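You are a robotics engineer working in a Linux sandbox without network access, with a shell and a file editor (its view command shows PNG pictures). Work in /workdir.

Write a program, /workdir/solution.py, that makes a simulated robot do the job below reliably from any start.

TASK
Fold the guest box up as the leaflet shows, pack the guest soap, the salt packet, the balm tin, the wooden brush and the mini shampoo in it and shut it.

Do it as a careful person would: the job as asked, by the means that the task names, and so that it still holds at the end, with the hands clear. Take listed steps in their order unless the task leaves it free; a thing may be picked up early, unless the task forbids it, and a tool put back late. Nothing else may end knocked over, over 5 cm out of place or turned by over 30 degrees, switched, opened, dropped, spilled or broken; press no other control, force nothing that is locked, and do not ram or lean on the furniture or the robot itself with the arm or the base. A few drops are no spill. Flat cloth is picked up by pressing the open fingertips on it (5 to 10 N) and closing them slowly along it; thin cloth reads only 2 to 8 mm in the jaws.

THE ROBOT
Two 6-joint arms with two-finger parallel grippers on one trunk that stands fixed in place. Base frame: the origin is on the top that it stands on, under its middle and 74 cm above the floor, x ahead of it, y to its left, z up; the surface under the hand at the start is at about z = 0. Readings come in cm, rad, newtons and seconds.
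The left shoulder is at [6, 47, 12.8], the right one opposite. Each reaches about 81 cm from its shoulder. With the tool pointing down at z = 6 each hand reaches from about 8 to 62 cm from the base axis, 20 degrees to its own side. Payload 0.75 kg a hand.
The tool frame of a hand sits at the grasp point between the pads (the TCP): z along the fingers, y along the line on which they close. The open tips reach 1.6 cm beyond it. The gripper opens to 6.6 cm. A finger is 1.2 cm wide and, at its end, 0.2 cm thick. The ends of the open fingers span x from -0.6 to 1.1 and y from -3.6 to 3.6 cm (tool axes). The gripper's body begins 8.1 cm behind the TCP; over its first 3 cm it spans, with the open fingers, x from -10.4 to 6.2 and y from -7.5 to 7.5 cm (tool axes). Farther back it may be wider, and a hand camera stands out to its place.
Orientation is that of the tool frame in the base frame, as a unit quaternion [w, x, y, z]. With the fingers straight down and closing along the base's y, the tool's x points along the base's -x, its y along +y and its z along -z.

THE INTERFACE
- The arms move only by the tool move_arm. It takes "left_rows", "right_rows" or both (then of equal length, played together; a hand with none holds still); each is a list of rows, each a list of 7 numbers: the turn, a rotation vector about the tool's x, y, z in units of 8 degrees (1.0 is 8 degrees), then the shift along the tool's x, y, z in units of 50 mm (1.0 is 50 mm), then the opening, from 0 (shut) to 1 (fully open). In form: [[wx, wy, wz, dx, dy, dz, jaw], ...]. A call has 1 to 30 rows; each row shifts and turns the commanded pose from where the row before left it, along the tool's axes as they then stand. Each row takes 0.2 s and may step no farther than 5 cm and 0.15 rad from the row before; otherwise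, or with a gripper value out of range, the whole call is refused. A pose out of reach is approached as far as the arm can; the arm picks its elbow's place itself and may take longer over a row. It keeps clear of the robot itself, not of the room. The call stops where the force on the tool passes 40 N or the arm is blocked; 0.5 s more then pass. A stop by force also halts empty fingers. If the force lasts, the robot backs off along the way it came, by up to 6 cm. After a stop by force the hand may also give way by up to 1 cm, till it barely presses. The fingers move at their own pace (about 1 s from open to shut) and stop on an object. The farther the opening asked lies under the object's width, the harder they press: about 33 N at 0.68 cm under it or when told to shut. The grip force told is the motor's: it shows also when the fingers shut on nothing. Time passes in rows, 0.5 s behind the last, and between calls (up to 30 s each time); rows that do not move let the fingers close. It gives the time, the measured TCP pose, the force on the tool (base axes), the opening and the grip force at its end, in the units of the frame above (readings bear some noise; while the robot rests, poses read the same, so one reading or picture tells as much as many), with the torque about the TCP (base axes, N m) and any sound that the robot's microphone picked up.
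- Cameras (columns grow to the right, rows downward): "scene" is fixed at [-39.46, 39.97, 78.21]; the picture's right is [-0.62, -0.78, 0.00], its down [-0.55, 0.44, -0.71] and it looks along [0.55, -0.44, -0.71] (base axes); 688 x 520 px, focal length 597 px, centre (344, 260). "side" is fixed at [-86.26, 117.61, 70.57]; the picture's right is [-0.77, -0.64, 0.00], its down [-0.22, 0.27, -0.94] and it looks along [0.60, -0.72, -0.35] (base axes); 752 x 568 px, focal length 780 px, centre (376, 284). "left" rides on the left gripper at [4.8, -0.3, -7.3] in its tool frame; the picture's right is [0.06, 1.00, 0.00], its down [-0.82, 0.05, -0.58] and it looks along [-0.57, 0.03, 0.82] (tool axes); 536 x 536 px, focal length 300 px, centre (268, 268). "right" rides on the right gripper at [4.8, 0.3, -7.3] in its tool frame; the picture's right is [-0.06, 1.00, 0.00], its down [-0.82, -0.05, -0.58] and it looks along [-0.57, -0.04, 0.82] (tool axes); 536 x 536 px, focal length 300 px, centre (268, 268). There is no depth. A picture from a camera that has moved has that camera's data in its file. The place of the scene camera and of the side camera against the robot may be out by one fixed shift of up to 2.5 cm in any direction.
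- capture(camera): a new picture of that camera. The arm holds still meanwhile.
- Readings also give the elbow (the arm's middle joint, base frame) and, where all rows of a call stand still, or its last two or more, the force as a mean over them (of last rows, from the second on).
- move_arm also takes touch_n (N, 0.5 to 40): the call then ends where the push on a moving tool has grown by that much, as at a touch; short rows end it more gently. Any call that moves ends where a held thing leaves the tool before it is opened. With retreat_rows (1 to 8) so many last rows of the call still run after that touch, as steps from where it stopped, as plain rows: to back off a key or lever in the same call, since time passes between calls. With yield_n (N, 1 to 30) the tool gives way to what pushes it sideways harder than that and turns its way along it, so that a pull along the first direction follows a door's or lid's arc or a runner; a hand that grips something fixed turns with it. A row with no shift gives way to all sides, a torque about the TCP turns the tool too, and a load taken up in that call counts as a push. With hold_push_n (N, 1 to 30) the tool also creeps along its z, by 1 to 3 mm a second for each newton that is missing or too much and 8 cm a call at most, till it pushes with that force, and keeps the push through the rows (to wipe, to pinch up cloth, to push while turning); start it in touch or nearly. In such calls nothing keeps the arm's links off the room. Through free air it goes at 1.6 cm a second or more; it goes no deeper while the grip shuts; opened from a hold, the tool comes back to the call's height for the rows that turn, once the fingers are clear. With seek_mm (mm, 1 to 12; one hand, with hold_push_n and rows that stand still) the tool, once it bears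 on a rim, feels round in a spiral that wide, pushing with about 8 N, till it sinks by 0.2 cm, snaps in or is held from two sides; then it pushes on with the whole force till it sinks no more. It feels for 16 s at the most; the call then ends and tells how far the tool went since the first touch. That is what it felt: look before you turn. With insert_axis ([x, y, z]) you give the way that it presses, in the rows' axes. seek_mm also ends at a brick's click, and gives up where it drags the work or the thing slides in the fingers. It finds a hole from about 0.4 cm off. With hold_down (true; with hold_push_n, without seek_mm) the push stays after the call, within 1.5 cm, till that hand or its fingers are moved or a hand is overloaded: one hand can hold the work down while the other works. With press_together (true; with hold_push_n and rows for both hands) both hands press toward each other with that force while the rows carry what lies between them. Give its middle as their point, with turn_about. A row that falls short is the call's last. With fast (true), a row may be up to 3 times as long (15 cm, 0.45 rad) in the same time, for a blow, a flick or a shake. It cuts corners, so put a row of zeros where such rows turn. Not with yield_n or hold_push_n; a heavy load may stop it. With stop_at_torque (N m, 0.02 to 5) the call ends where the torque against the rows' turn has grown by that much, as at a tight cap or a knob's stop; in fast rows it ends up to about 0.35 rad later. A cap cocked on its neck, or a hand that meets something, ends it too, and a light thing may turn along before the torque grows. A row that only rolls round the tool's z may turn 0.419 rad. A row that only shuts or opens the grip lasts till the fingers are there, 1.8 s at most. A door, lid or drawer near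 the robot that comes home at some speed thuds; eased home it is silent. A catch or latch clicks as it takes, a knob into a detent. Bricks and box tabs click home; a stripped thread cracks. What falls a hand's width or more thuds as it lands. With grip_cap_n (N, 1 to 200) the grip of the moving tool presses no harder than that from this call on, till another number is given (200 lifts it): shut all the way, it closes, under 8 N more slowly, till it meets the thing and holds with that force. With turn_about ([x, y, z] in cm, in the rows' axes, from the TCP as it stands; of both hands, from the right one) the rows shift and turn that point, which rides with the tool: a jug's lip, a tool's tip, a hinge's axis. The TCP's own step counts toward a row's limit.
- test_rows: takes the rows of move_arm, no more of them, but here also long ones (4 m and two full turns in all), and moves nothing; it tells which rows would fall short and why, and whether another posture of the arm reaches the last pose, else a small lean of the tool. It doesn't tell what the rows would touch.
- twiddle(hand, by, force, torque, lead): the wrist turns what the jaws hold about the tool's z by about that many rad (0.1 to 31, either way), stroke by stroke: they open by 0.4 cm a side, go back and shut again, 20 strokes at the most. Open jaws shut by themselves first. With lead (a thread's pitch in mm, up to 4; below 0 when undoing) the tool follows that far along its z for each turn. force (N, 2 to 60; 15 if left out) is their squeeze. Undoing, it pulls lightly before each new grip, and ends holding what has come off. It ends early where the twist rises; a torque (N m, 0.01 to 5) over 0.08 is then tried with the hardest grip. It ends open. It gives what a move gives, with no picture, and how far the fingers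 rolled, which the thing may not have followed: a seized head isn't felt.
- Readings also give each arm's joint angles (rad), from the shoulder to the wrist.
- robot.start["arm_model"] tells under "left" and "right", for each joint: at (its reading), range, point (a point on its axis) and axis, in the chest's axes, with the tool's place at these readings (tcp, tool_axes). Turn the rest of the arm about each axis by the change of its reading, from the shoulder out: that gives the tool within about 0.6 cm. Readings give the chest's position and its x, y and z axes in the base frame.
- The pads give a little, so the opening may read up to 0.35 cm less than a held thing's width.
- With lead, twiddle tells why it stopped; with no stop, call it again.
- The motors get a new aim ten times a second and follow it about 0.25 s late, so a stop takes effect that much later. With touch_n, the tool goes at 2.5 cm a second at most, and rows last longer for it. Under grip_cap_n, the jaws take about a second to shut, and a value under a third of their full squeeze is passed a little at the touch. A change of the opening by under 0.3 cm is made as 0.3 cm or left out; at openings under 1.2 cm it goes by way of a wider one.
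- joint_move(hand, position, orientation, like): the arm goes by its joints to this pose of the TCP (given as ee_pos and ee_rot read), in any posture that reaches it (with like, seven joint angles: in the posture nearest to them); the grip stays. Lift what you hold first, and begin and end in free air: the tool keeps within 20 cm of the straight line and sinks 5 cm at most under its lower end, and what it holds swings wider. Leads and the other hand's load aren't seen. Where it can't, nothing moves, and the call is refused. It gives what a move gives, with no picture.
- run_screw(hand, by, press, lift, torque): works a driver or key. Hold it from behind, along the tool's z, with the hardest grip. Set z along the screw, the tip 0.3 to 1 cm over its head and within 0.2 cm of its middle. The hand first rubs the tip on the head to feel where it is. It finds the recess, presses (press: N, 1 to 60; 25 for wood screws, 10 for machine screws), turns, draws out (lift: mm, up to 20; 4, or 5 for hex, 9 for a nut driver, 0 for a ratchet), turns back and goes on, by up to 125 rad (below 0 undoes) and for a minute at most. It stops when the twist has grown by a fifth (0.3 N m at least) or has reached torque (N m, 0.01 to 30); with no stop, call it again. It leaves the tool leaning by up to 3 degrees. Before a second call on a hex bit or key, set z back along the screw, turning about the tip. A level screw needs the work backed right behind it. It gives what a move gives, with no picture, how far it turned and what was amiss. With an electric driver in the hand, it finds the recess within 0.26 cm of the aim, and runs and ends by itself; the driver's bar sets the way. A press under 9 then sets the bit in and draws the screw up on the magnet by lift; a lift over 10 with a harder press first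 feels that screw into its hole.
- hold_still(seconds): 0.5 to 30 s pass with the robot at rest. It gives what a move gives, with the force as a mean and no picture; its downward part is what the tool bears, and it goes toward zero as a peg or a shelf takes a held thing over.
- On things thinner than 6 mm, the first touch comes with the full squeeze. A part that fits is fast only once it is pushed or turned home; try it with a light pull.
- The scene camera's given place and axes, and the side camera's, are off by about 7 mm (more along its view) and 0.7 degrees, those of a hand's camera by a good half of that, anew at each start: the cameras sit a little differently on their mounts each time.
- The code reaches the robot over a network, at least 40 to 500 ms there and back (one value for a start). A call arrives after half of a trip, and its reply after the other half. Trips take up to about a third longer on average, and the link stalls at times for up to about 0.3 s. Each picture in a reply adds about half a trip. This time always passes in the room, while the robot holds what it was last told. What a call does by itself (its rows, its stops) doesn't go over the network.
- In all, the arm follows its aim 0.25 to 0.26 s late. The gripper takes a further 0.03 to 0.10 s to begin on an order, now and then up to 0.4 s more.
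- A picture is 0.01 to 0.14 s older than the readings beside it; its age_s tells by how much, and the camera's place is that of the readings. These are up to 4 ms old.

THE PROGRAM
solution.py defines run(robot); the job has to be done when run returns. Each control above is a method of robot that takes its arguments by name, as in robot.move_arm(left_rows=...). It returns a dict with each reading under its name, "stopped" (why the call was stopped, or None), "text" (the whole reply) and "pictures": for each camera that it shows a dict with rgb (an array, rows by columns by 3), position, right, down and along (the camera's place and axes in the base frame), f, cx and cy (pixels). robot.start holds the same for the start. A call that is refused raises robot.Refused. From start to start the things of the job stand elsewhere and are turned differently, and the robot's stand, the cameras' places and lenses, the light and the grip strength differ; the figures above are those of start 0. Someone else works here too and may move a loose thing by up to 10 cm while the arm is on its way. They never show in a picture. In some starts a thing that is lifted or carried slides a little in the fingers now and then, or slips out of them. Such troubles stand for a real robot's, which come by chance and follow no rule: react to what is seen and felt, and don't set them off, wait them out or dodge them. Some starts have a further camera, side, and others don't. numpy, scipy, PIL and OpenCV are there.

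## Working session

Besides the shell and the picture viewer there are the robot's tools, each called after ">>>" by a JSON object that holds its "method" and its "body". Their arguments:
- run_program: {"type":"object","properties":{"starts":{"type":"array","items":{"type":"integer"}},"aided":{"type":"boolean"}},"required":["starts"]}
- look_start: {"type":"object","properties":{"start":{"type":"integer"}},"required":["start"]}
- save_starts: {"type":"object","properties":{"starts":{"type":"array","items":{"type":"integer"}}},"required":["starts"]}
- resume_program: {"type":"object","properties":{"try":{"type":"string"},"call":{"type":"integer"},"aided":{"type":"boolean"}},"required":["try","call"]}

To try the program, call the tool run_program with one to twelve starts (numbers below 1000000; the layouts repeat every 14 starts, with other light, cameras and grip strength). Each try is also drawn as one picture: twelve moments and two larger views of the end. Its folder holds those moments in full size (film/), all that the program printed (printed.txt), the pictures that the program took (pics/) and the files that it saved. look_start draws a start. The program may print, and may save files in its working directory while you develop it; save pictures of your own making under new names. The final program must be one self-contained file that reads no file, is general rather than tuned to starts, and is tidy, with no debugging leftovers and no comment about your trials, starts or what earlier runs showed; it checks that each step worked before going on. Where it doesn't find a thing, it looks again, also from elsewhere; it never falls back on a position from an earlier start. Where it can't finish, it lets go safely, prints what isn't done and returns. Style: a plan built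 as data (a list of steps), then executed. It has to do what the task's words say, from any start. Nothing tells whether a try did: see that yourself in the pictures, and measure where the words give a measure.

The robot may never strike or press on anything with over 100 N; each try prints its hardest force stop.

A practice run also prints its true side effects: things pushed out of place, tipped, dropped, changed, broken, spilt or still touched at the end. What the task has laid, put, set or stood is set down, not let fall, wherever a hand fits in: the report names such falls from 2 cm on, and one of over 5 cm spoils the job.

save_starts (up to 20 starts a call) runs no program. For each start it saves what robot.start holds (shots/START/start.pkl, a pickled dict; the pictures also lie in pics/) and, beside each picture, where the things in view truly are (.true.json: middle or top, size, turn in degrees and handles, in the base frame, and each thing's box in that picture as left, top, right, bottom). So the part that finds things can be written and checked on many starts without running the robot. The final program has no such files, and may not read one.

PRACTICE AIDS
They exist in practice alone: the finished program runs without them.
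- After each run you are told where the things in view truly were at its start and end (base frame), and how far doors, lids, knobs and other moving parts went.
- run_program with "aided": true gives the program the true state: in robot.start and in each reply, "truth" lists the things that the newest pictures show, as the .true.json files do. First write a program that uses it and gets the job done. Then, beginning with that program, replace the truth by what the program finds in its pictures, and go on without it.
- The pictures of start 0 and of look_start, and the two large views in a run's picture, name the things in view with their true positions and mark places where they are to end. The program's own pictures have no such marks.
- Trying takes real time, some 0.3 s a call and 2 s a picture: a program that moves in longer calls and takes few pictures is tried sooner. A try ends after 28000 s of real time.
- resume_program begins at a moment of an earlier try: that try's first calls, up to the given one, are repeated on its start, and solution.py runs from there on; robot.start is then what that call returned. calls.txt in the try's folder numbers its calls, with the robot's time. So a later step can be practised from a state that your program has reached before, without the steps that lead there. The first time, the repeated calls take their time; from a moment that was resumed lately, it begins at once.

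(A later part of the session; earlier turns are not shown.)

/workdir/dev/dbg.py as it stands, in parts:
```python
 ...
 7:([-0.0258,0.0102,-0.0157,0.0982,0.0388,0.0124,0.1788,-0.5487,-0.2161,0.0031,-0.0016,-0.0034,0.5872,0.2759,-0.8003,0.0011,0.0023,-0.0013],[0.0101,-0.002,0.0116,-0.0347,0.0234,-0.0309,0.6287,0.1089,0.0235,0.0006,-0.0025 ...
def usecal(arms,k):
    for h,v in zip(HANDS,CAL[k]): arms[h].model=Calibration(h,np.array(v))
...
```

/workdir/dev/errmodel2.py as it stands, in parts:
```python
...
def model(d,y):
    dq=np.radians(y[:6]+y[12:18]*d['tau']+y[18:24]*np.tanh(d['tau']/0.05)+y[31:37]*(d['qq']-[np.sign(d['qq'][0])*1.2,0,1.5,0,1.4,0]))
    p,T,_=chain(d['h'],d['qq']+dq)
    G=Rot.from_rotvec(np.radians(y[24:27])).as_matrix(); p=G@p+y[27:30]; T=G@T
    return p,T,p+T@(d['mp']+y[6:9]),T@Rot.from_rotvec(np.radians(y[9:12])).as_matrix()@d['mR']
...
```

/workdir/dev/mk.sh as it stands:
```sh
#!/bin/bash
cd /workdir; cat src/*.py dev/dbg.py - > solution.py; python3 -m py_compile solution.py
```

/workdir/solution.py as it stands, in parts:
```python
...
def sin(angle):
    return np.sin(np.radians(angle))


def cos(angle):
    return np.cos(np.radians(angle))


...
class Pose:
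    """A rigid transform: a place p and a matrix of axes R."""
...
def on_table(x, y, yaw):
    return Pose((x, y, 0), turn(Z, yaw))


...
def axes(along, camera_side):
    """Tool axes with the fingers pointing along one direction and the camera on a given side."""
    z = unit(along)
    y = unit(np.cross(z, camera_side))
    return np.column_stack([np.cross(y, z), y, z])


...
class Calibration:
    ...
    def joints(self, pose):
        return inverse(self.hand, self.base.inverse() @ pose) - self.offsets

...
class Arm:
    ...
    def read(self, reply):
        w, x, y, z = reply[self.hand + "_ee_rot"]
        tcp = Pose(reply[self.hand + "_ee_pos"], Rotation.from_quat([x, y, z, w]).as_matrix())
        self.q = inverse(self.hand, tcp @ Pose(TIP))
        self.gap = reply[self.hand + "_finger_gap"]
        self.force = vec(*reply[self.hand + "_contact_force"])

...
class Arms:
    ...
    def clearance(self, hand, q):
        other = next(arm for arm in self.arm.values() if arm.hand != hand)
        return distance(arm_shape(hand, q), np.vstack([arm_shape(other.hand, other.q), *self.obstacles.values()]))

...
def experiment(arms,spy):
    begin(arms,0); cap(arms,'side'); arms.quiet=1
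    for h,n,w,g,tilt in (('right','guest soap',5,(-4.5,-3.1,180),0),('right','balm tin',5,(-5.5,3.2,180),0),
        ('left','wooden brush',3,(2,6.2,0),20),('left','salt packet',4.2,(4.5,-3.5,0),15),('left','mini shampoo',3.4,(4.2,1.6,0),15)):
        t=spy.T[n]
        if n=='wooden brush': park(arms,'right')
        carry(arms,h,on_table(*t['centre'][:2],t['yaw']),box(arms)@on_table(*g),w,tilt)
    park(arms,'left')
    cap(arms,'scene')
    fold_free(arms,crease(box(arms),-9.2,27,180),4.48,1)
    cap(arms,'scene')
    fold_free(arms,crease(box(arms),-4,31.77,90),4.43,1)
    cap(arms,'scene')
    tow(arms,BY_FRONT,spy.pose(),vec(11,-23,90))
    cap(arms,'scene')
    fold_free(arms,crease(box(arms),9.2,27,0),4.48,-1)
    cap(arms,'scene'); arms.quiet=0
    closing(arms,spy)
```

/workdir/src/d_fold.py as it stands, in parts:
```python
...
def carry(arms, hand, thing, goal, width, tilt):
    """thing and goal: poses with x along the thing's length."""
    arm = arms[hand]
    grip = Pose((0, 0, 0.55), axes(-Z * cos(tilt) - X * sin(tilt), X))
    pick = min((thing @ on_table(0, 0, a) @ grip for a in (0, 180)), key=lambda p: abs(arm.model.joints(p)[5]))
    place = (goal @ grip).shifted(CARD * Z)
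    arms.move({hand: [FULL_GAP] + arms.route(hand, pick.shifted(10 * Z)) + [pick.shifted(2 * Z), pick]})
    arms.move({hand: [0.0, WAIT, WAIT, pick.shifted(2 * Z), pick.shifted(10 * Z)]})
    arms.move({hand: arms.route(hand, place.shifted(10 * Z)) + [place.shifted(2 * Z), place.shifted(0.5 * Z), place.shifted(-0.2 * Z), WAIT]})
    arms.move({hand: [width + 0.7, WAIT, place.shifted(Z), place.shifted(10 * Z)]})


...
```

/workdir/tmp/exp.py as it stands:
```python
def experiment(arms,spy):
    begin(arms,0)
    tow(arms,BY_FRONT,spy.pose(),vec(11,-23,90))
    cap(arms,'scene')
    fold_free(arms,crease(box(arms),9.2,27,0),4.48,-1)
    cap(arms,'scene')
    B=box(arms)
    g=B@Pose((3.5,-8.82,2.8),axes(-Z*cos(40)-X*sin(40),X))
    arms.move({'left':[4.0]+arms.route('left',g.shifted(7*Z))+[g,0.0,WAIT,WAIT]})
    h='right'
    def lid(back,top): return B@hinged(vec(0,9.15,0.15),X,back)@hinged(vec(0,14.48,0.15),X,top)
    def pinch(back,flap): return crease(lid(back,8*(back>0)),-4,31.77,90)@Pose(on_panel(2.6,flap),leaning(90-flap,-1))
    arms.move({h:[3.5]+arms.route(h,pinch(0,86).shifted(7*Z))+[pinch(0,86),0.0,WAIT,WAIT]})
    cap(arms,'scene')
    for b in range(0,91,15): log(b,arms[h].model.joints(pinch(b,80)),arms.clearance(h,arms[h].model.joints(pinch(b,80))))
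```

```bash
/workdir/dev/lg
```

```text
runs/065_start0/
#3 cap scene | 12.6 -15.0 89
#4 cap side | 12.6 -15.0 89
   !! ["left hand out of reach, approached as far as the arm can: row 14 (row 14: the arm would meet the robot's body; short by 2.0 cm and 0.0 rad)"]
#15 587s l at 45.6 9.0 2.9 err 0.0 0.0 0.0 F 1 -1 2 gap 6.59 0 | 12.6 -15.0 89
FAIL stopped
```

```bash
cd /workdir && python3 - <<'EOF'
s=open('src/d_fold.py').read()
s=s.replace('''    pick = min((thing @ on_table(0, 0, a) @ grip for a in (0, 180)), key=lambda p: abs(arm.model.joints(p)[5]))
''','''    picks = [thing @ on_table(0, 0, a) @ Pose((0, 0, 0.55), axes(-Z * cos(t) - X * sin(t), X)) for t in (tilt, 0) for a in (0, 180)]
    pick = max(filter(arm.reaches, picks), key=lambda p: min(2, arms.clearance(hand, arm.model.joints(p))) - abs(arm.model.joints(p)[5]) // 1.6 / 10)
''')
open('src/d_fold.py','w').write(s)
EOF
sed -n '/^def closing/,$p' solution.py | sed 's/(2,6.2,0),20/(2,6.2,0),13/' > tmp/exp.py; dev/mk.sh < tmp/exp.py
```

```text
(no output)
```

>>> {"method": "resume_program", "body": {"try": "058_start0", "call": 189, "aided": true}}

```text
start 0: the program ran to its end; ended at 606 s after 19 calls; force stops 1, the hardest at 40 N; side effects: none; picture: runs/066_start0/film.png
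truly, at the start (base frame, cm): guest box middle [6.9, -17.6, 0.2], turned -6.0 degrees; guest soap middle [36.8, -44.6, 1.1], turned 117.0 degrees; guest box inside top [6.9, -17.5, 0.3], turned -6.0 degrees; salt packet middle [38.5, 27.4, 1.1], turned -124.0 degrees; balm tin middle [25.6, -33.0, 1.0], turned 54.0 degrees; wooden brush middle [4.0, 30.7, 1.1], turned 99.0 degrees; mini shampoo middle [23.2, 28.4, 1.1], turned -113.0 degrees; guest box leaflet middle [38.9, -0.6, 13.3], turned -77.0 degrees; guest box right lid wing middle [20.5, 4.6, 0.2], turned to 0.0 degrees (shut 90.0, open 0.0); guest box right side middle [19.2, -18.9, 0.2], turned to 0.0 degrees (shut 90.0, open 0.0); guest box right front ear middle [18.0, -30.6, 0.2], turned to -0.0 degrees (shut 90.0, open 0.0); guest box right back ear middle [20.3, -7.2, 0.2], turned to 0.0 degrees (shut 90.0, open 0.0); guest box lid flap middle [10.3, 16.2, 0.2], turned to 0.0 degrees (shut 90.0, open 0.0); guest box lid middle [9.2, 5.4, 0.2], turned to 0.0 degrees (shut 90.0, open 0.0); pocket tissue pack middle [54.0, 37.0, 5.3], turned -98.0 degrees; guest box front wall middle [5.7, -29.4, 0.2], turned to -0.0 degrees (shut 90.0, open 0.0)
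truly, at the end (base frame, cm): guest box middle [12.6, -14.9, 0.2], turned 89.0 degrees; guest soap middle [15.8, -19.5, 1.4], turned -91.0 degrees; guest box inside top [12.4, -14.9, 0.3], turned 89.0 degrees; salt packet middle [39.0, 30.7, 1.1], turned -90.0 degrees; balm tin middle [9.4, -20.5, 1.3], turned 90.0 degrees; wooden brush middle [6.6, -13.2, 1.4], turned 90.0 degrees; mini shampoo middle [23.2, 28.4, 1.1], turned -113.0 degrees; pocket tissue pack middle [54.0, 37.0, 5.3], turned -98.0 degrees; guest box leaflet middle [47.8, 6.8, 13.3], turned -89.0 degrees; guest box left side middle [12.5, -24.6, 2.8], turned to 89.8 degrees (shut 90.0, open 0.0); guest box wall top middle [21.4, -15.0, 5.5], turned to 89.9 degrees (shut 90.0, open 0.0); guest box left back ear middle [3.6, -21.5, 2.8], turned to 89.1 degrees (shut 90.0, open 0.0); guest box inner wall middle [21.0, -15.0, 2.8], turned to 89.3 degrees (shut 90.0, open 0.0); guest box front wall middle [21.8, -15.0, 2.8], turned to 89.5 degrees (shut 90.0, open 0.0); guest box right side middle [12.7, -5.3, 2.8], turned to 89.9 degrees (shut 90.0, open 0.0); guest box right back ear middle [3.7, -8.1, 2.8], turned to 87.0 degrees (shut 90.0, open 0.0)
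truly, parts that move: guest box right lid wing turns from 90 (shut) to 0 (open) degrees: 0 at the start, 0 to 0.2 on the way, 0.2 at the end; guest box right side turns from 90 (shut) to 0 (open) degrees: 0 at the start, 0 to 89.9 on the way, 89.9 at the end; guest box right front ear turns from 90 (shut) to 0 (open) degrees: -0 at the start, -0 to -0 on the way, -0 at the end; guest box right back ear turns from 90 (shut) to 0 (open) degrees: 0 at the start, 0 to 89.1 on the way, 87 at the end; guest box lid flap turns from 90 (shut) to 0 (open) degrees: 0 at the start, 0 to 0 on the way, 0 at the end; guest box lid turns from 90 (shut) to 0 (open) degrees: 0 at the start, -0.1 to 0 on the way, -0.1 at the end; guest box front wall turns from 90 (shut) to 0 (open) degrees: -0 at the start, -0 to 89.5 on the way, 89.5 at the end; guest box wall top turns from 90 (shut) to 0 (open) degrees: 90 at the start, 89.9 to 90 on the way, 89.9 at the end
```

```bash
/workdir/dev/lg
```

```text
runs/066_start0/
#3 cap scene | 12.6 -15.0 89
#4 cap side | 12.6 -15.0 89
   !! ['stopped in row 29 (left hand): the force on the tool passed its limit at 40 N (the readings are from after the stop); the commanded pose is now the measured one']
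#19 606s l at 42.5 -25.3 7.3 err 0.0 0.0 0.0 F 1 1 -3 gap 6.57 0 | 12.6 -14.9 89
FAIL stopped
```

```bash
cd /workdir && cat >> src/d_fold.py <<'EOF'


def leaflet_shape(pose):
    """Spheres on the leaflet's two slopes; its pose has the origin on the front edge and x to the back."""
    section = np.vstack([np.linspace((0, 0, 0), (13.5, 0, 26.5), 11), np.linspace((14, 0, 24), (19.3, 0, 0), 7)])
    points = np.vstack([section + y * Y for y in np.linspace(-21, 21, 15)])
    return np.c_[pose @ points, np.full(len(points), 1.0)]
EOF
cat >> dev/dbg.py <<'EOF'
LEAF={0:(38.9,-0.6,-77),7:(46.2,-1.3,-82)}
def leaf(arms,k):
    x,y,a=LEAF[k]; arms.obstacles['leaflet']=leaflet_shape(on_table(x,y,a+90)@Pose(-9.65*X))
EOF
sed -i 's/^    usecal(arms,k)$/    usecal(arms,k); leaf(arms,k)/' dev/dbg.py
sed -n '/^def closing/,$p' solution.py | sed 's/(2,6.2,0),13/(1.1,6.2,0),12/; s/(-5.5,3.2,180)/(-6,3.2,180)/' > tmp/exp.py; dev/mk.sh < tmp/exp.py
```

```text
(no output)
```

>>> {"method": "resume_program", "body": {"try": "058_start0", "call": 189, "aided": true}}

```text
start 0: the program ran to its end; ended at 773 s after 63 calls; force stops 1, the hardest at 60 N; side effects: guest box lid is still touched; picture: runs/067_start0/film.png
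truly, at the start (base frame, cm): guest box middle [6.9, -17.6, 0.2], turned -6.0 degrees; guest soap middle [36.8, -44.6, 1.1], turned 117.0 degrees; guest box inside top [6.9, -17.5, 0.3], turned -6.0 degrees; salt packet middle [38.5, 27.4, 1.1], turned -124.0 degrees; balm tin middle [25.6, -33.0, 1.0], turned 54.0 degrees; wooden brush middle [4.0, 30.7, 1.1], turned 99.0 degrees; mini shampoo middle [23.2, 28.4, 1.1], turned -113.0 degrees; guest box leaflet middle [38.9, -0.6, 13.3], turned -77.0 degrees; guest box right lid wing middle [20.5, 4.6, 0.2], turned to 0.0 degrees (shut 90.0, open 0.0); guest box right side middle [19.2, -18.9, 0.2], turned to 0.0 degrees (shut 90.0, open 0.0); guest box right front ear middle [18.0, -30.6, 0.2], turned to -0.0 degrees (shut 90.0, open 0.0); guest box right back ear middle [20.3, -7.2, 0.2], turned to 0.0 degrees (shut 90.0, open 0.0); guest box lid flap middle [10.3, 16.2, 0.2], turned to 0.0 degrees (shut 90.0, open 0.0); guest box lid middle [9.2, 5.4, 0.2], turned to 0.0 degrees (shut 90.0, open 0.0); pocket tissue pack middle [54.0, 37.0, 5.3], turned -98.0 degrees; guest box front wall middle [5.7, -29.4, 0.2], turned to -0.0 degrees (shut 90.0, open 0.0)
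truly, at the end (base frame, cm): guest box middle [13.0, -21.8, 0.2], turned 97.0 degrees; guest soap middle [16.4, -26.1, 1.4], turned -83.0 degrees; salt packet middle [37.9, 28.7, 1.1], turned -109.0 degrees; balm tin middle [10.2, -27.8, 1.3], turned -83.0 degrees; wooden brush middle [7.0, -21.6, 1.4], turned 92.0 degrees; mini shampoo middle [10.7, -17.8, 1.4], turned -82.0 degrees; guest box lid flap middle [17.3, -21.3, 17.0], turned to 81.3 degrees (shut 90.0, open 0.0); guest box lid middle [9.7, -22.2, 11.9], turned to 41.6 degrees (shut 90.0, open 0.0); guest box left lid wing middle [12.6, -31.3, 10.7], turned to 85.7 degrees (shut 90.0, open 0.0); guest box right lid wing middle [10.1, -11.9, 10.9], turned to 59.7 degrees (shut 90.0, open 0.0); guest box wall top middle [21.7, -20.8, 5.5], turned to 76.9 degrees (shut 90.0, open 0.0); guest box right side middle [11.8, -12.2, 2.8], turned to 88.1 degrees (shut 90.0, open 0.0); guest box inner wall middle [21.4, -20.8, 3.0], turned to 102.1 degrees (shut 90.0, open 0.0); guest box front wall middle [22.1, -20.7, 2.8], turned to 89.6 degrees (shut 90.0, open 0.0); guest box left front ear middle [22.5, -27.5, 2.8], turned to 89.6 degrees (shut 90.0, open 0.0); guest box left side middle [14.1, -31.4, 2.8], turned to 89.5 degrees (shut 90.0, open 0.0)
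truly, parts that move: guest box right lid wing turns from 90 (shut) to 0 (open) degrees: 0 at the start, 0 to 137.9 on the way, 59.7 at the end; guest box right side turns from 90 (shut) to 0 (open) degrees: 0 at the start, 0 to 89.5 on the way, 88.1 at the end; guest box right front ear turns from 90 (shut) to 0 (open) degrees: -0 at the start, -0 to -0 on the way, -0 at the end; guest box right back ear turns from 90 (shut) to 0 (open) degrees: 0 at the start, 0 to 89.1 on the way, 89 at the end; guest box lid flap turns from 90 (shut) to 0 (open) degrees: 0 at the start, 0 to 138.7 on the way, 81.3 at the end; guest box lid turns from 90 (shut) to 0 (open) degrees: 0 at the start, -2.6 to 42.1 on the way, 41.6 at the end; guest box front wall turns from 90 (shut) to 0 (open) degrees: -0 at the start, -0 to 89.7 on the way, 89.6 at the end; guest box wall top turns from 90 (shut) to 0 (open) degrees: 90 at the start, 76.9 to 90 on the way, 76.9 at the end
```

```bash
/workdir/dev/lg
```

```text
runs/067_start0/
#3 cap scene | 12.6 -15.0 89
#4 cap side | 12.6 -15.0 89
   !! ['stopped in row 7 (left hand): the held thing left the tool; the commanded pose is now the measured one']
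#34 cap scene | 13.3 -15.1 88
#40 cap scene | 13.1 -15.1 89 BW=1 LLW=86 L=-2
#46 cap scene | 13.1 -15.1 89 LLW=86 LF=82
#49 cap scene | 11.1 -22.8 89
#55 cap scene | 11.3 -23.0 90 LLW=86 LF=81 RLW=81
#56 755s l at 3.7 -8.7 2.2 err 0.2 0.1 -0.6 F 2 1 5 gap 0.84 33 | 11.3 -23.0 90 LF=81 RLW=81
#57 761s r at -3.1 28.4 1.1 err -0.1 0.2 0.0 F -1 -3 1 gap 6.48 0 | 11.3 -23.1 90 LLW=86 LF=81 RLW=81
#58 763s r at -3.2 23.5 15.2 err -0.2 0.1 0.0 F 1 4 -1 gap 6.48 1 | 11.3 -23.1 90 LLW=86 L=13 LF=81 RLW=81
#59 766s r at -3.2 8.0 22.5 err -0.2 0.4 -0.0 F 2 2 1 gap 6.48 1 | 11.3 -23.1 90 LLW=86 L=11 LF=81 RLW=81
#60 768s r at -3.1 -3.5 17.1 err -0.1 0.2 0.1 F -1 3 2 gap 6.5 1 | 11.3 -23.1 90 LLW=86 L=38 LF=81 RLW=74
#61 cap scene | 11.3 -23.1 90 LLW=86 L=39 LF=81 RLW=73
#62 772s l at 11.2 -8.7 11.7 err -0.1 0.1 -0.3 F -5 -2 -1 gap 3.04 0 | 11.6 -22.4 96 LLW=85 L=37 LF=81 RLW=65
   !! ['stopped in row 5 (right hand): the force on the tool passed its limit at 60 N (the readings are from after the stop); the commanded pose is now the measured one']
#63 773s r at -2.3 -5.4 14.4 err 0.0 0.0 0.0 F 2 -1 4 gap 6.52 2 | 13.0 -21.8 97 IW=102 LBE=105 LLW=86 L=42 LF=81 RLW=59 WT=77
FAIL stopped
```

```bash
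cd /workdir && ls && wc -l src/* dev/* && cat src/a_kin.py src/b_motion.py
```

```text
__pycache__
dev
pics
runs
shots
solution.py
src
start0
tmp
  161 src/a_kin.py
  220 src/b_motion.py
  160 src/c_vision.py
  204 src/d_fold.py
    2 dev/boxposes.npy
   26 dev/closing.py
  109 dev/dbg.py
    3 dev/env.py
   45 dev/errmodel.py
   37 dev/errmodel2.py
   26 dev/fitdead.py
   11 dev/fitkp.py
   26 dev/geo.py
   27 dev/layouts.py
    2 dev/lg
   38 dev/lib0.py
  115 dev/lib1.py
    2 dev/mk.sh
   16 dev/mont.py
   14 dev/plot.py
   15 dev/rect.py
   18 dev/refine_outline.py
   79 dev/vis0.py
 1356 total
import re
from functools import cache
from itertools import permutations

import cv2
import numpy as np
from scipy.ndimage import map_coordinates
from scipy.optimize import least_squares
from scipy.spatial.distance import cdist
from scipy.spatial.transform import Rotation

# Lengths are in cm. Angles are in degrees, except joint angles and rotation vectors.

HANDS = ("left", "right")


# ---------------------------------------------------------------- geometry

def vec(*values):
    return np.array(values, float)


def unit(v):
    v = np.asarray(v, float)
    return v / np.linalg.norm(v)


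def sin(angle):
    return np.sin(np.radians(angle))


def cos(angle):
    return np.cos(np.radians(angle))


def wrap(angle, period=360.0):
    return (angle + period / 2) % period - period / 2


def heading(v):
    return np.degrees(np.arctan2(v[1], v[0]))


def from_rotvec(v):
    return cv2.Rodrigues(np.asarray(v, float))[0]


def to_rotvec(matrix):
    return Rotation.from_matrix(matrix).as_rotvec()


def turn(axis, angle):
    return from_rotvec(unit(axis) * np.radians(angle))


X, Y, Z = np.eye(3)


class Pose:
    """A rigid transform: a place p and a matrix of axes R."""

    def __init__(self, p=(0, 0, 0), R=np.eye(3)):
        self.p, self.R = np.array(p, float), R

    def __matmul__(self, other):
        if isinstance(other, Pose):
            return Pose(self.p + self.R @ other.p, self.R @ other.R)
        return np.asarray(other, float) @ self.R.T + self.p

    def inverse(self):
        return Pose(-self.R.T @ self.p, self.R.T)

    def shifted(self, shift):
        return Pose(self.p + shift, self.R)

    def toward(self, other, share):
        spin = from_rotvec(to_rotvec(self.R.T @ other.R) * share)
        return Pose(self.p + (other.p - self.p) * share, self.R @ spin)


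def on_table(x, y, yaw):
    return Pose((x, y, 0), turn(Z, yaw))


def hinged(point, axis, angle):
    R = turn(axis, angle)
    return Pose(point - R @ point, R)


def axes(along, camera_side):
    """Tool axes with the fingers pointing along one direction and the camera on a given side."""
    z = unit(along)
    y = unit(np.cross(z, camera_side))
    return np.column_stack([np.cross(y, z), y, z])


# ---------------------------------------------------------------- arm kinematics

SHOULDER = {"left": vec(6, 47, 12.82), "right": vec(6, -47, 12.82)}
UPPER_ARM, FOREARM = vec(5.955, 0, 30), 30.0
TIP = vec(0.35, 0, 1.6)                 # the middle between the fingertips, from the TCP
WRIST = vec(0, 0, -20) - TIP            # the wrist's centre, from that middle
FLANGE = np.column_stack([-Z, Y, X])
JOINT_LOW = vec(-3.0, -1.8, 0.25, -3.0, 0.2, -3.0)
JOINT_HIGH = vec(3.04, 1.2, 3.08, 3.0, 2.17, 3.0)


def arm_chain(hand, q):
    """The elbow's place and the fingertip pose at these joint angles."""
    waist = from_rotvec(Z * q[0])
    elbow = SHOULDER[hand] + waist @ from_rotvec(Y * q[1]) @ UPPER_ARM
    fore = waist @ from_rotvec(Y * (q[1] + q[2] - np.pi / 2))
    R = fore @ from_rotvec(X * q[3]) @ from_rotvec(Y * q[4]) @ from_rotvec(X * q[5]) @ FLANGE
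    return elbow, Pose(elbow + fore[:, 0] * FOREARM - R @ WRIST, R)


def forward(hand, q):
    return arm_chain(hand, q)[1]


def inverse(hand, pose):
    """Joint angles for a fingertip pose; out of reach, those of the stretched arm."""
    w = pose @ WRIST - SHOULDER[hand]
    upper = np.linalg.norm(UPPER_ARM)
    reach = np.clip(np.linalg.norm(w), 2, upper + FOREARM - 1e-6)
    lift = np.arccos((upper ** 2 + reach ** 2 - FOREARM ** 2) / (2 * upper * reach))
    bend = np.arccos((reach ** 2 - upper ** 2 - FOREARM ** 2) / (2 * upper * FOREARM))
    rise = np.arctan2(w[2], np.hypot(w[0], w[1])) + lift
    waist = np.arctan2(w[1], w[0])
    shoulder = np.arctan2(UPPER_ARM[2], UPPER_ARM[0]) - rise
    M = (from_rotvec(Z * waist) @ from_rotvec(Y * (bend - rise))).T @ pose.R @ FLANGE.T
    return vec(waist, shoulder, np.pi / 2 - shoulder - rise + bend, np.arctan2(M[1, 0], -M[2, 0]),
               np.arccos(np.clip(M[0, 0], -1, 1)), np.arctan2(M[0, 1], M[0, 2]))


MOUNT = {"left": Pose((4.8, -0.3, -7.3) - TIP, from_rotvec((-0.490, -0.462, 1.459))),
         "right": Pose((4.8, 0.3, -7.3) - TIP, from_rotvec((-0.469, -0.498, 1.574)))}
ERROR_SPREAD = np.r_[np.radians([0.8, 0.6, 0.8, 3, 3, 3]), [0.7, 0.7, 0.5], np.radians([0.3] * 3),
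                     [0.7] * 3, np.radians([0.25] * 3)]


class Calibration:
    """How an arm differs from its readings: joint offsets, its base's place, its camera's mount."""

    def __init__(self, hand, values=np.zeros(18)):
        self.hand, self.values = hand, values
        self.offsets = values[:6]
        tilt = from_rotvec(values[9:12])
        self.base = Pose(SHOULDER[hand] - tilt @ SHOULDER[hand] + values[6:9], tilt)
        self.mount = Pose(MOUNT[hand].p + values[12:15], from_rotvec(values[15:]) @ MOUNT[hand].R)

    def pose(self, q):
        return self.base @ forward(self.hand, q + self.offsets)

    def joints(self, pose):
        return inverse(self.hand, self.base.inverse() @ pose) - self.offsets

    def camera(self, q):
        return self.pose(q) @ self.mount


# ---------------------------------------------------------------- motion

class Failure(Exception):
    """A step did not work."""


FULL_GAP = 6.59
JAW_STEP = 0.31                         # the least change of the opening that the gripper makes directly
JOINT_STIFFNESS = vec(150, 225, 280, 75, 200, 10) * 100     # N cm per rad
WAIT = ()


class Load:
    """A force that the hand is to exert, at a point given in the fingertip frame."""

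    def __init__(self, force=(0, 0, 0), point=(0, 0, 0)):
        self.force, self.point = vec(*force), vec(*point)

    def deflection(self, hand, q):
        here = forward(hand, q) @ self.point
        levers = np.array([forward(hand, q + 1e-5 * e) @ self.point - here for e in np.eye(6)]) / 1e-5
        return levers @ self.force / JOINT_STIFFNESS


UNLOAD = Load()


def slack(hand, q, loaded):
    """How far each joint sags under the arm's weight, and how far its friction holds it back."""
    lever = np.linalg.norm((forward(hand, q) @ (0.8 * WRIST) - SHOULDER[hand])[:2])
    return (np.radians([0, 0.027 * lever, 0.33, 0, 0, 0]),
            np.radians([0.11, 0.4 if loaded else 0.025 * lever, 0.48, 0.17, 0.32, 0.1]))


def rows_along(aims):
    """The rows that lead from each aim (a TCP pose and a jaw opening) to the next."""
    steps = [(a.inverse() @ b, jaw) for (a, _), (b, jaw) in zip(aims, aims[1:])]
    return [np.r_[np.degrees(to_rotvec(step.R)) / 8, step.p / 5, np.clip(jaw / FULL_GAP, 0, 1)].tolist()
            for step, jaw in steps]


def rows_between(a, b, pace, spin=0.115):
    travel = max(np.linalg.norm(a.p - b.p), np.linalg.norm(a @ -TIP - b @ -TIP))
    return max(1, int(np.ceil(max(travel / pace, np.linalg.norm(to_rotvec(a.R.T @ b.R)) / spin))))


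# Spheres (x, y, z, radius) that stand for a hand, in its fingertip frame, and for the robot's fixed parts.
HAND_SHAPE = np.array([(0, 2.5, -1, 1.3), (0, -2.5, -1, 1.3), (0, 3, -5, 2.5), (0, -3, -5, 2.5), (0, 6, -10, 2.3),
                       (0, -6, -10, 2.3), (4.2, 0, -9, 2.3), (-8.5, 0, -13.7, 3.4), (0, 0, -14, 4), (*WRIST, 4)])
ROBOT_SHAPE = np.vstack([np.linspace((0, 0, 0, 5), (0, 0, 10, 4), 4), np.linspace((0, 0, 10, 3), (-16, 0, 58, 3), 17),
                         *(np.linspace((6, y, 0, 9.5), (6, y, 13, 9.5), 3) for y in (47, -47)),
                         *((-7, y, 2, 6.5) for y in (47, -47))])


def arm_shape(hand, q):
    elbow, pose = arm_chain(hand, q)
    return np.vstack([np.c_[pose @ HAND_SHAPE[:, :3], HAND_SHAPE[:, 3]], np.linspace((*(pose @ WRIST), 4), (*elbow, 4), 7)])


def distance(a, b):
    return (cdist(a[:, :3], b[:, :3]) - a[:, 3:] - b[:, 3]).min()


class Arm:
    def __init__(self, hand, reply):
        self.hand = hand
        self.model = Calibration(hand)
        self.read(reply)
        self.jaw = self.gap
        self.resume()

    def read(self, reply):
        w, x, y, z = reply[self.hand + "_ee_rot"]
        tcp = Pose(reply[self.hand + "_ee_pos"], Rotation.from_quat([x, y, z, w]).as_matrix())
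        self.q = inverse(self.hand, tcp @ Pose(TIP))
        self.gap = reply[self.hand + "_finger_gap"]
        self.force = vec(*reply[self.hand + "_contact_force"])

    def resume(self):
        """Take the measured posture as the commanded one, as the robot does after a stop."""
        self.sent, self.wanted, self.trend, self.load = self.q, self.q, np.zeros(6), UNLOAD

    @property
    def pose(self):
        return self.model.pose(self.q)

    @property
    def goal(self):
        return self.model.pose(self.wanted)

    @property
    def aim(self):
        return forward(self.hand, self.sent) @ Pose(-TIP)

    def reaches(self, pose, margin=0.0):
        q = self.model.joints(pose)
        return bool(np.all(q > JOINT_LOW + margin) and np.all(q < JOINT_HIGH - margin))

    def aims_to(self, q, jaw, load):
        """The aims that lead to q. Each joint is sent on by what sag, friction and the load take away."""
        sag, friction = slack(self.hand, q, load is not UNLOAD)
        if load is not self.load and q is self.wanted:
            self.trend = np.zeros(6)
        self.trend = np.clip(self.trend + (q - self.wanted) / np.radians(0.1), -1, 1)
        before = self.aim
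        self.wanted, self.load = q, load
        if abs(jaw - self.jaw) > JAW_STEP:
            self.jaw = jaw if jaw > 2 * JAW_STEP else 0.0
        self.sent = q - sag + friction * self.trend + load.deflection(self.hand, q)
        shares = np.linspace(0, 1, rows_between(before, self.aim, 4.8, 0.145) + 1)[1:]
        return [(before.toward(self.aim, share), self.jaw) for share in shares]

    def track(self, way, pace):
        """A way lists poses, jaw openings, loads, or tuples of these. Gives (joints, jaw, load) for each row."""
        pose, q, jaw, load, track = self.goal, self.wanted, self.jaw, self.load, []
        for station in way:
            postures = [q]
            for part in station if isinstance(station, tuple) else (station,):
                if isinstance(part, Load):
                    load = part
                elif isinstance(part, Pose):
                    between = [pose.toward(part, s) for s in np.linspace(0, 1, rows_between(pose, part, pace) + 1)[1:]]
                    if not all(map(self.reaches, between)):
                        raise Failure(f"the {self.hand} hand cannot reach {part.p.round(1)} {self.model.joints(part).round(2)}")
                    pose, postures = part, [self.model.joints(p) for p in between]
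                else:
                    jaw = part
            track += [(posture, jaw, load) for posture in postures]
            q = postures[-1]
        return track


class Arms:
    """Both arms, moved by true fingertip poses."""

    def __init__(self, robot):
        self.robot = robot
        self.arm = {hand: Arm(hand, robot.start) for hand in HANDS}
        self.reply = robot.start
        self.obstacles = {"robot": ROBOT_SHAPE}

    def __getitem__(self, hand):
        return self.arm[hand]

    def note(self, reply):
        self.reply = reply
        for arm in self.arm.values():
            arm.read(reply)

    def anchor(self, hand, aim=None):
        """Rows are relative; this fixes the commanded pose that they start from."""
        aim = aim or self.arm[hand].aim
        x, y, z, w = Rotation.from_matrix(aim.R).as_quat().tolist()
        self.note(self.robot.joint_move(hand=hand, position=aim.p.tolist(), orientation=[w, x, y, z]))

    def clearance(self, hand, q):
        other = next(arm for arm in self.arm.values() if arm.hand != hand)
        return distance(arm_shape(hand, q), np.vstack([arm_shape(other.hand, other.q), *self.obstacles.values()]))

    def route(self, hand, pose):
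        """A way through free air to the pose, made of stretches that are straight in the joints."""
        arm = self.arm[hand]
        ends = [arm.wanted, arm.model.joints(pose)]
        lane = np.arctan2(-SHOULDER[hand][1], 10)
        stops = ends + [
            np.r_[waist, inverse(hand, Pose(SHOULDER[hand] + spot, axes(-Z, -X)))[1:5], end[5]]
            for waist in (ends[0][0], ends[1][0], lane) for spot in ((27, 0, 4), (42, 0, 2), (24, 0, 20)) for end in ends]
        room = [min(2.0, self.clearance(hand, q)) for q in ends] + [2.0] * len(stops)
        lowest = min(9, *(forward(hand, q).p[2] for q in ends)) - 0.5

        def travel(chain):
            return sum(np.linalg.norm((stops[a] - stops[b]) * (3, 3, 2, 1, 1, 1)) + 0.1 for a, b in zip(chain, chain[1:]))

        @cache
        def free(a, b):
            shares = np.linspace(0, 1, 3 + int(8 * travel((a, b))))
            return all(self.clearance(hand, q) > min(room[a], room[b]) - 0.3 and forward(hand, q).p[2] > lowest
                       for q in stops[a] + np.outer(shares, stops[b] - stops[a]))

        chains = sorted(((0, *via, 1) for count in range(3) for via in permutations(range(2, len(stops)), count)), key=travel)
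        chain = next((chain for chain in chains if all(map(free, chain, chain[1:]))), None)
        if chain is None or not arm.reaches(pose):
            raise Failure(f"the {hand} hand has no free way to {pose.p.round(1)}")
        fine = [arm.model.pose(q) for a, b in zip(chain, chain[1:]) for q in np.linspace(stops[a], stops[b], 150)]
        way = [fine[0]]
        for here, ahead in zip(fine[1:], fine[2:]):
            if rows_between(way[-1], ahead, 3.0) > 1:
                way.append(here)
        return way[1:] + [pose]

    def rest(self, seconds):
        self.note(self.robot.hold_still(seconds=seconds))

    def move(self, ways, pace=3.0, **options):
        """Play the hands' ways together. Returns whether they ran to their ends."""
        tracks = {hand: self.arm[hand].track(way, pace) for hand, way in ways.items()}
        aims = {hand: [(self.arm[hand].aim, self.arm[hand].jaw)] for hand in ways}
        for hand, track in tracks.items():
            aims[hand] += [aim for state in track for aim in self.arm[hand].aims_to(*state)]
        length = max(map(len, aims.values()))
        for own in aims.values():
            own += own[-1:] * (length - len(own))
        done = 0
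        while done < length - 1:
            rows = {hand + "_rows": rows_along(own[done:done + 31]) for hand, own in aims.items()}
            self.note(self.robot.move_arm(**rows, **options))
            let_go = re.search(r"row (\d+).*held thing left", self.reply["text"])
            if let_go:
                done += int(let_go.group(1))
                for hand, own in aims.items():
                    self.anchor(hand, own[done][0])
            elif self.reply["stopped"] or "out of reach" in self.reply["text"]:
                for hand in ways:
                    self.arm[hand].resume()
                return False
            else:
                done += 30
        return True
```

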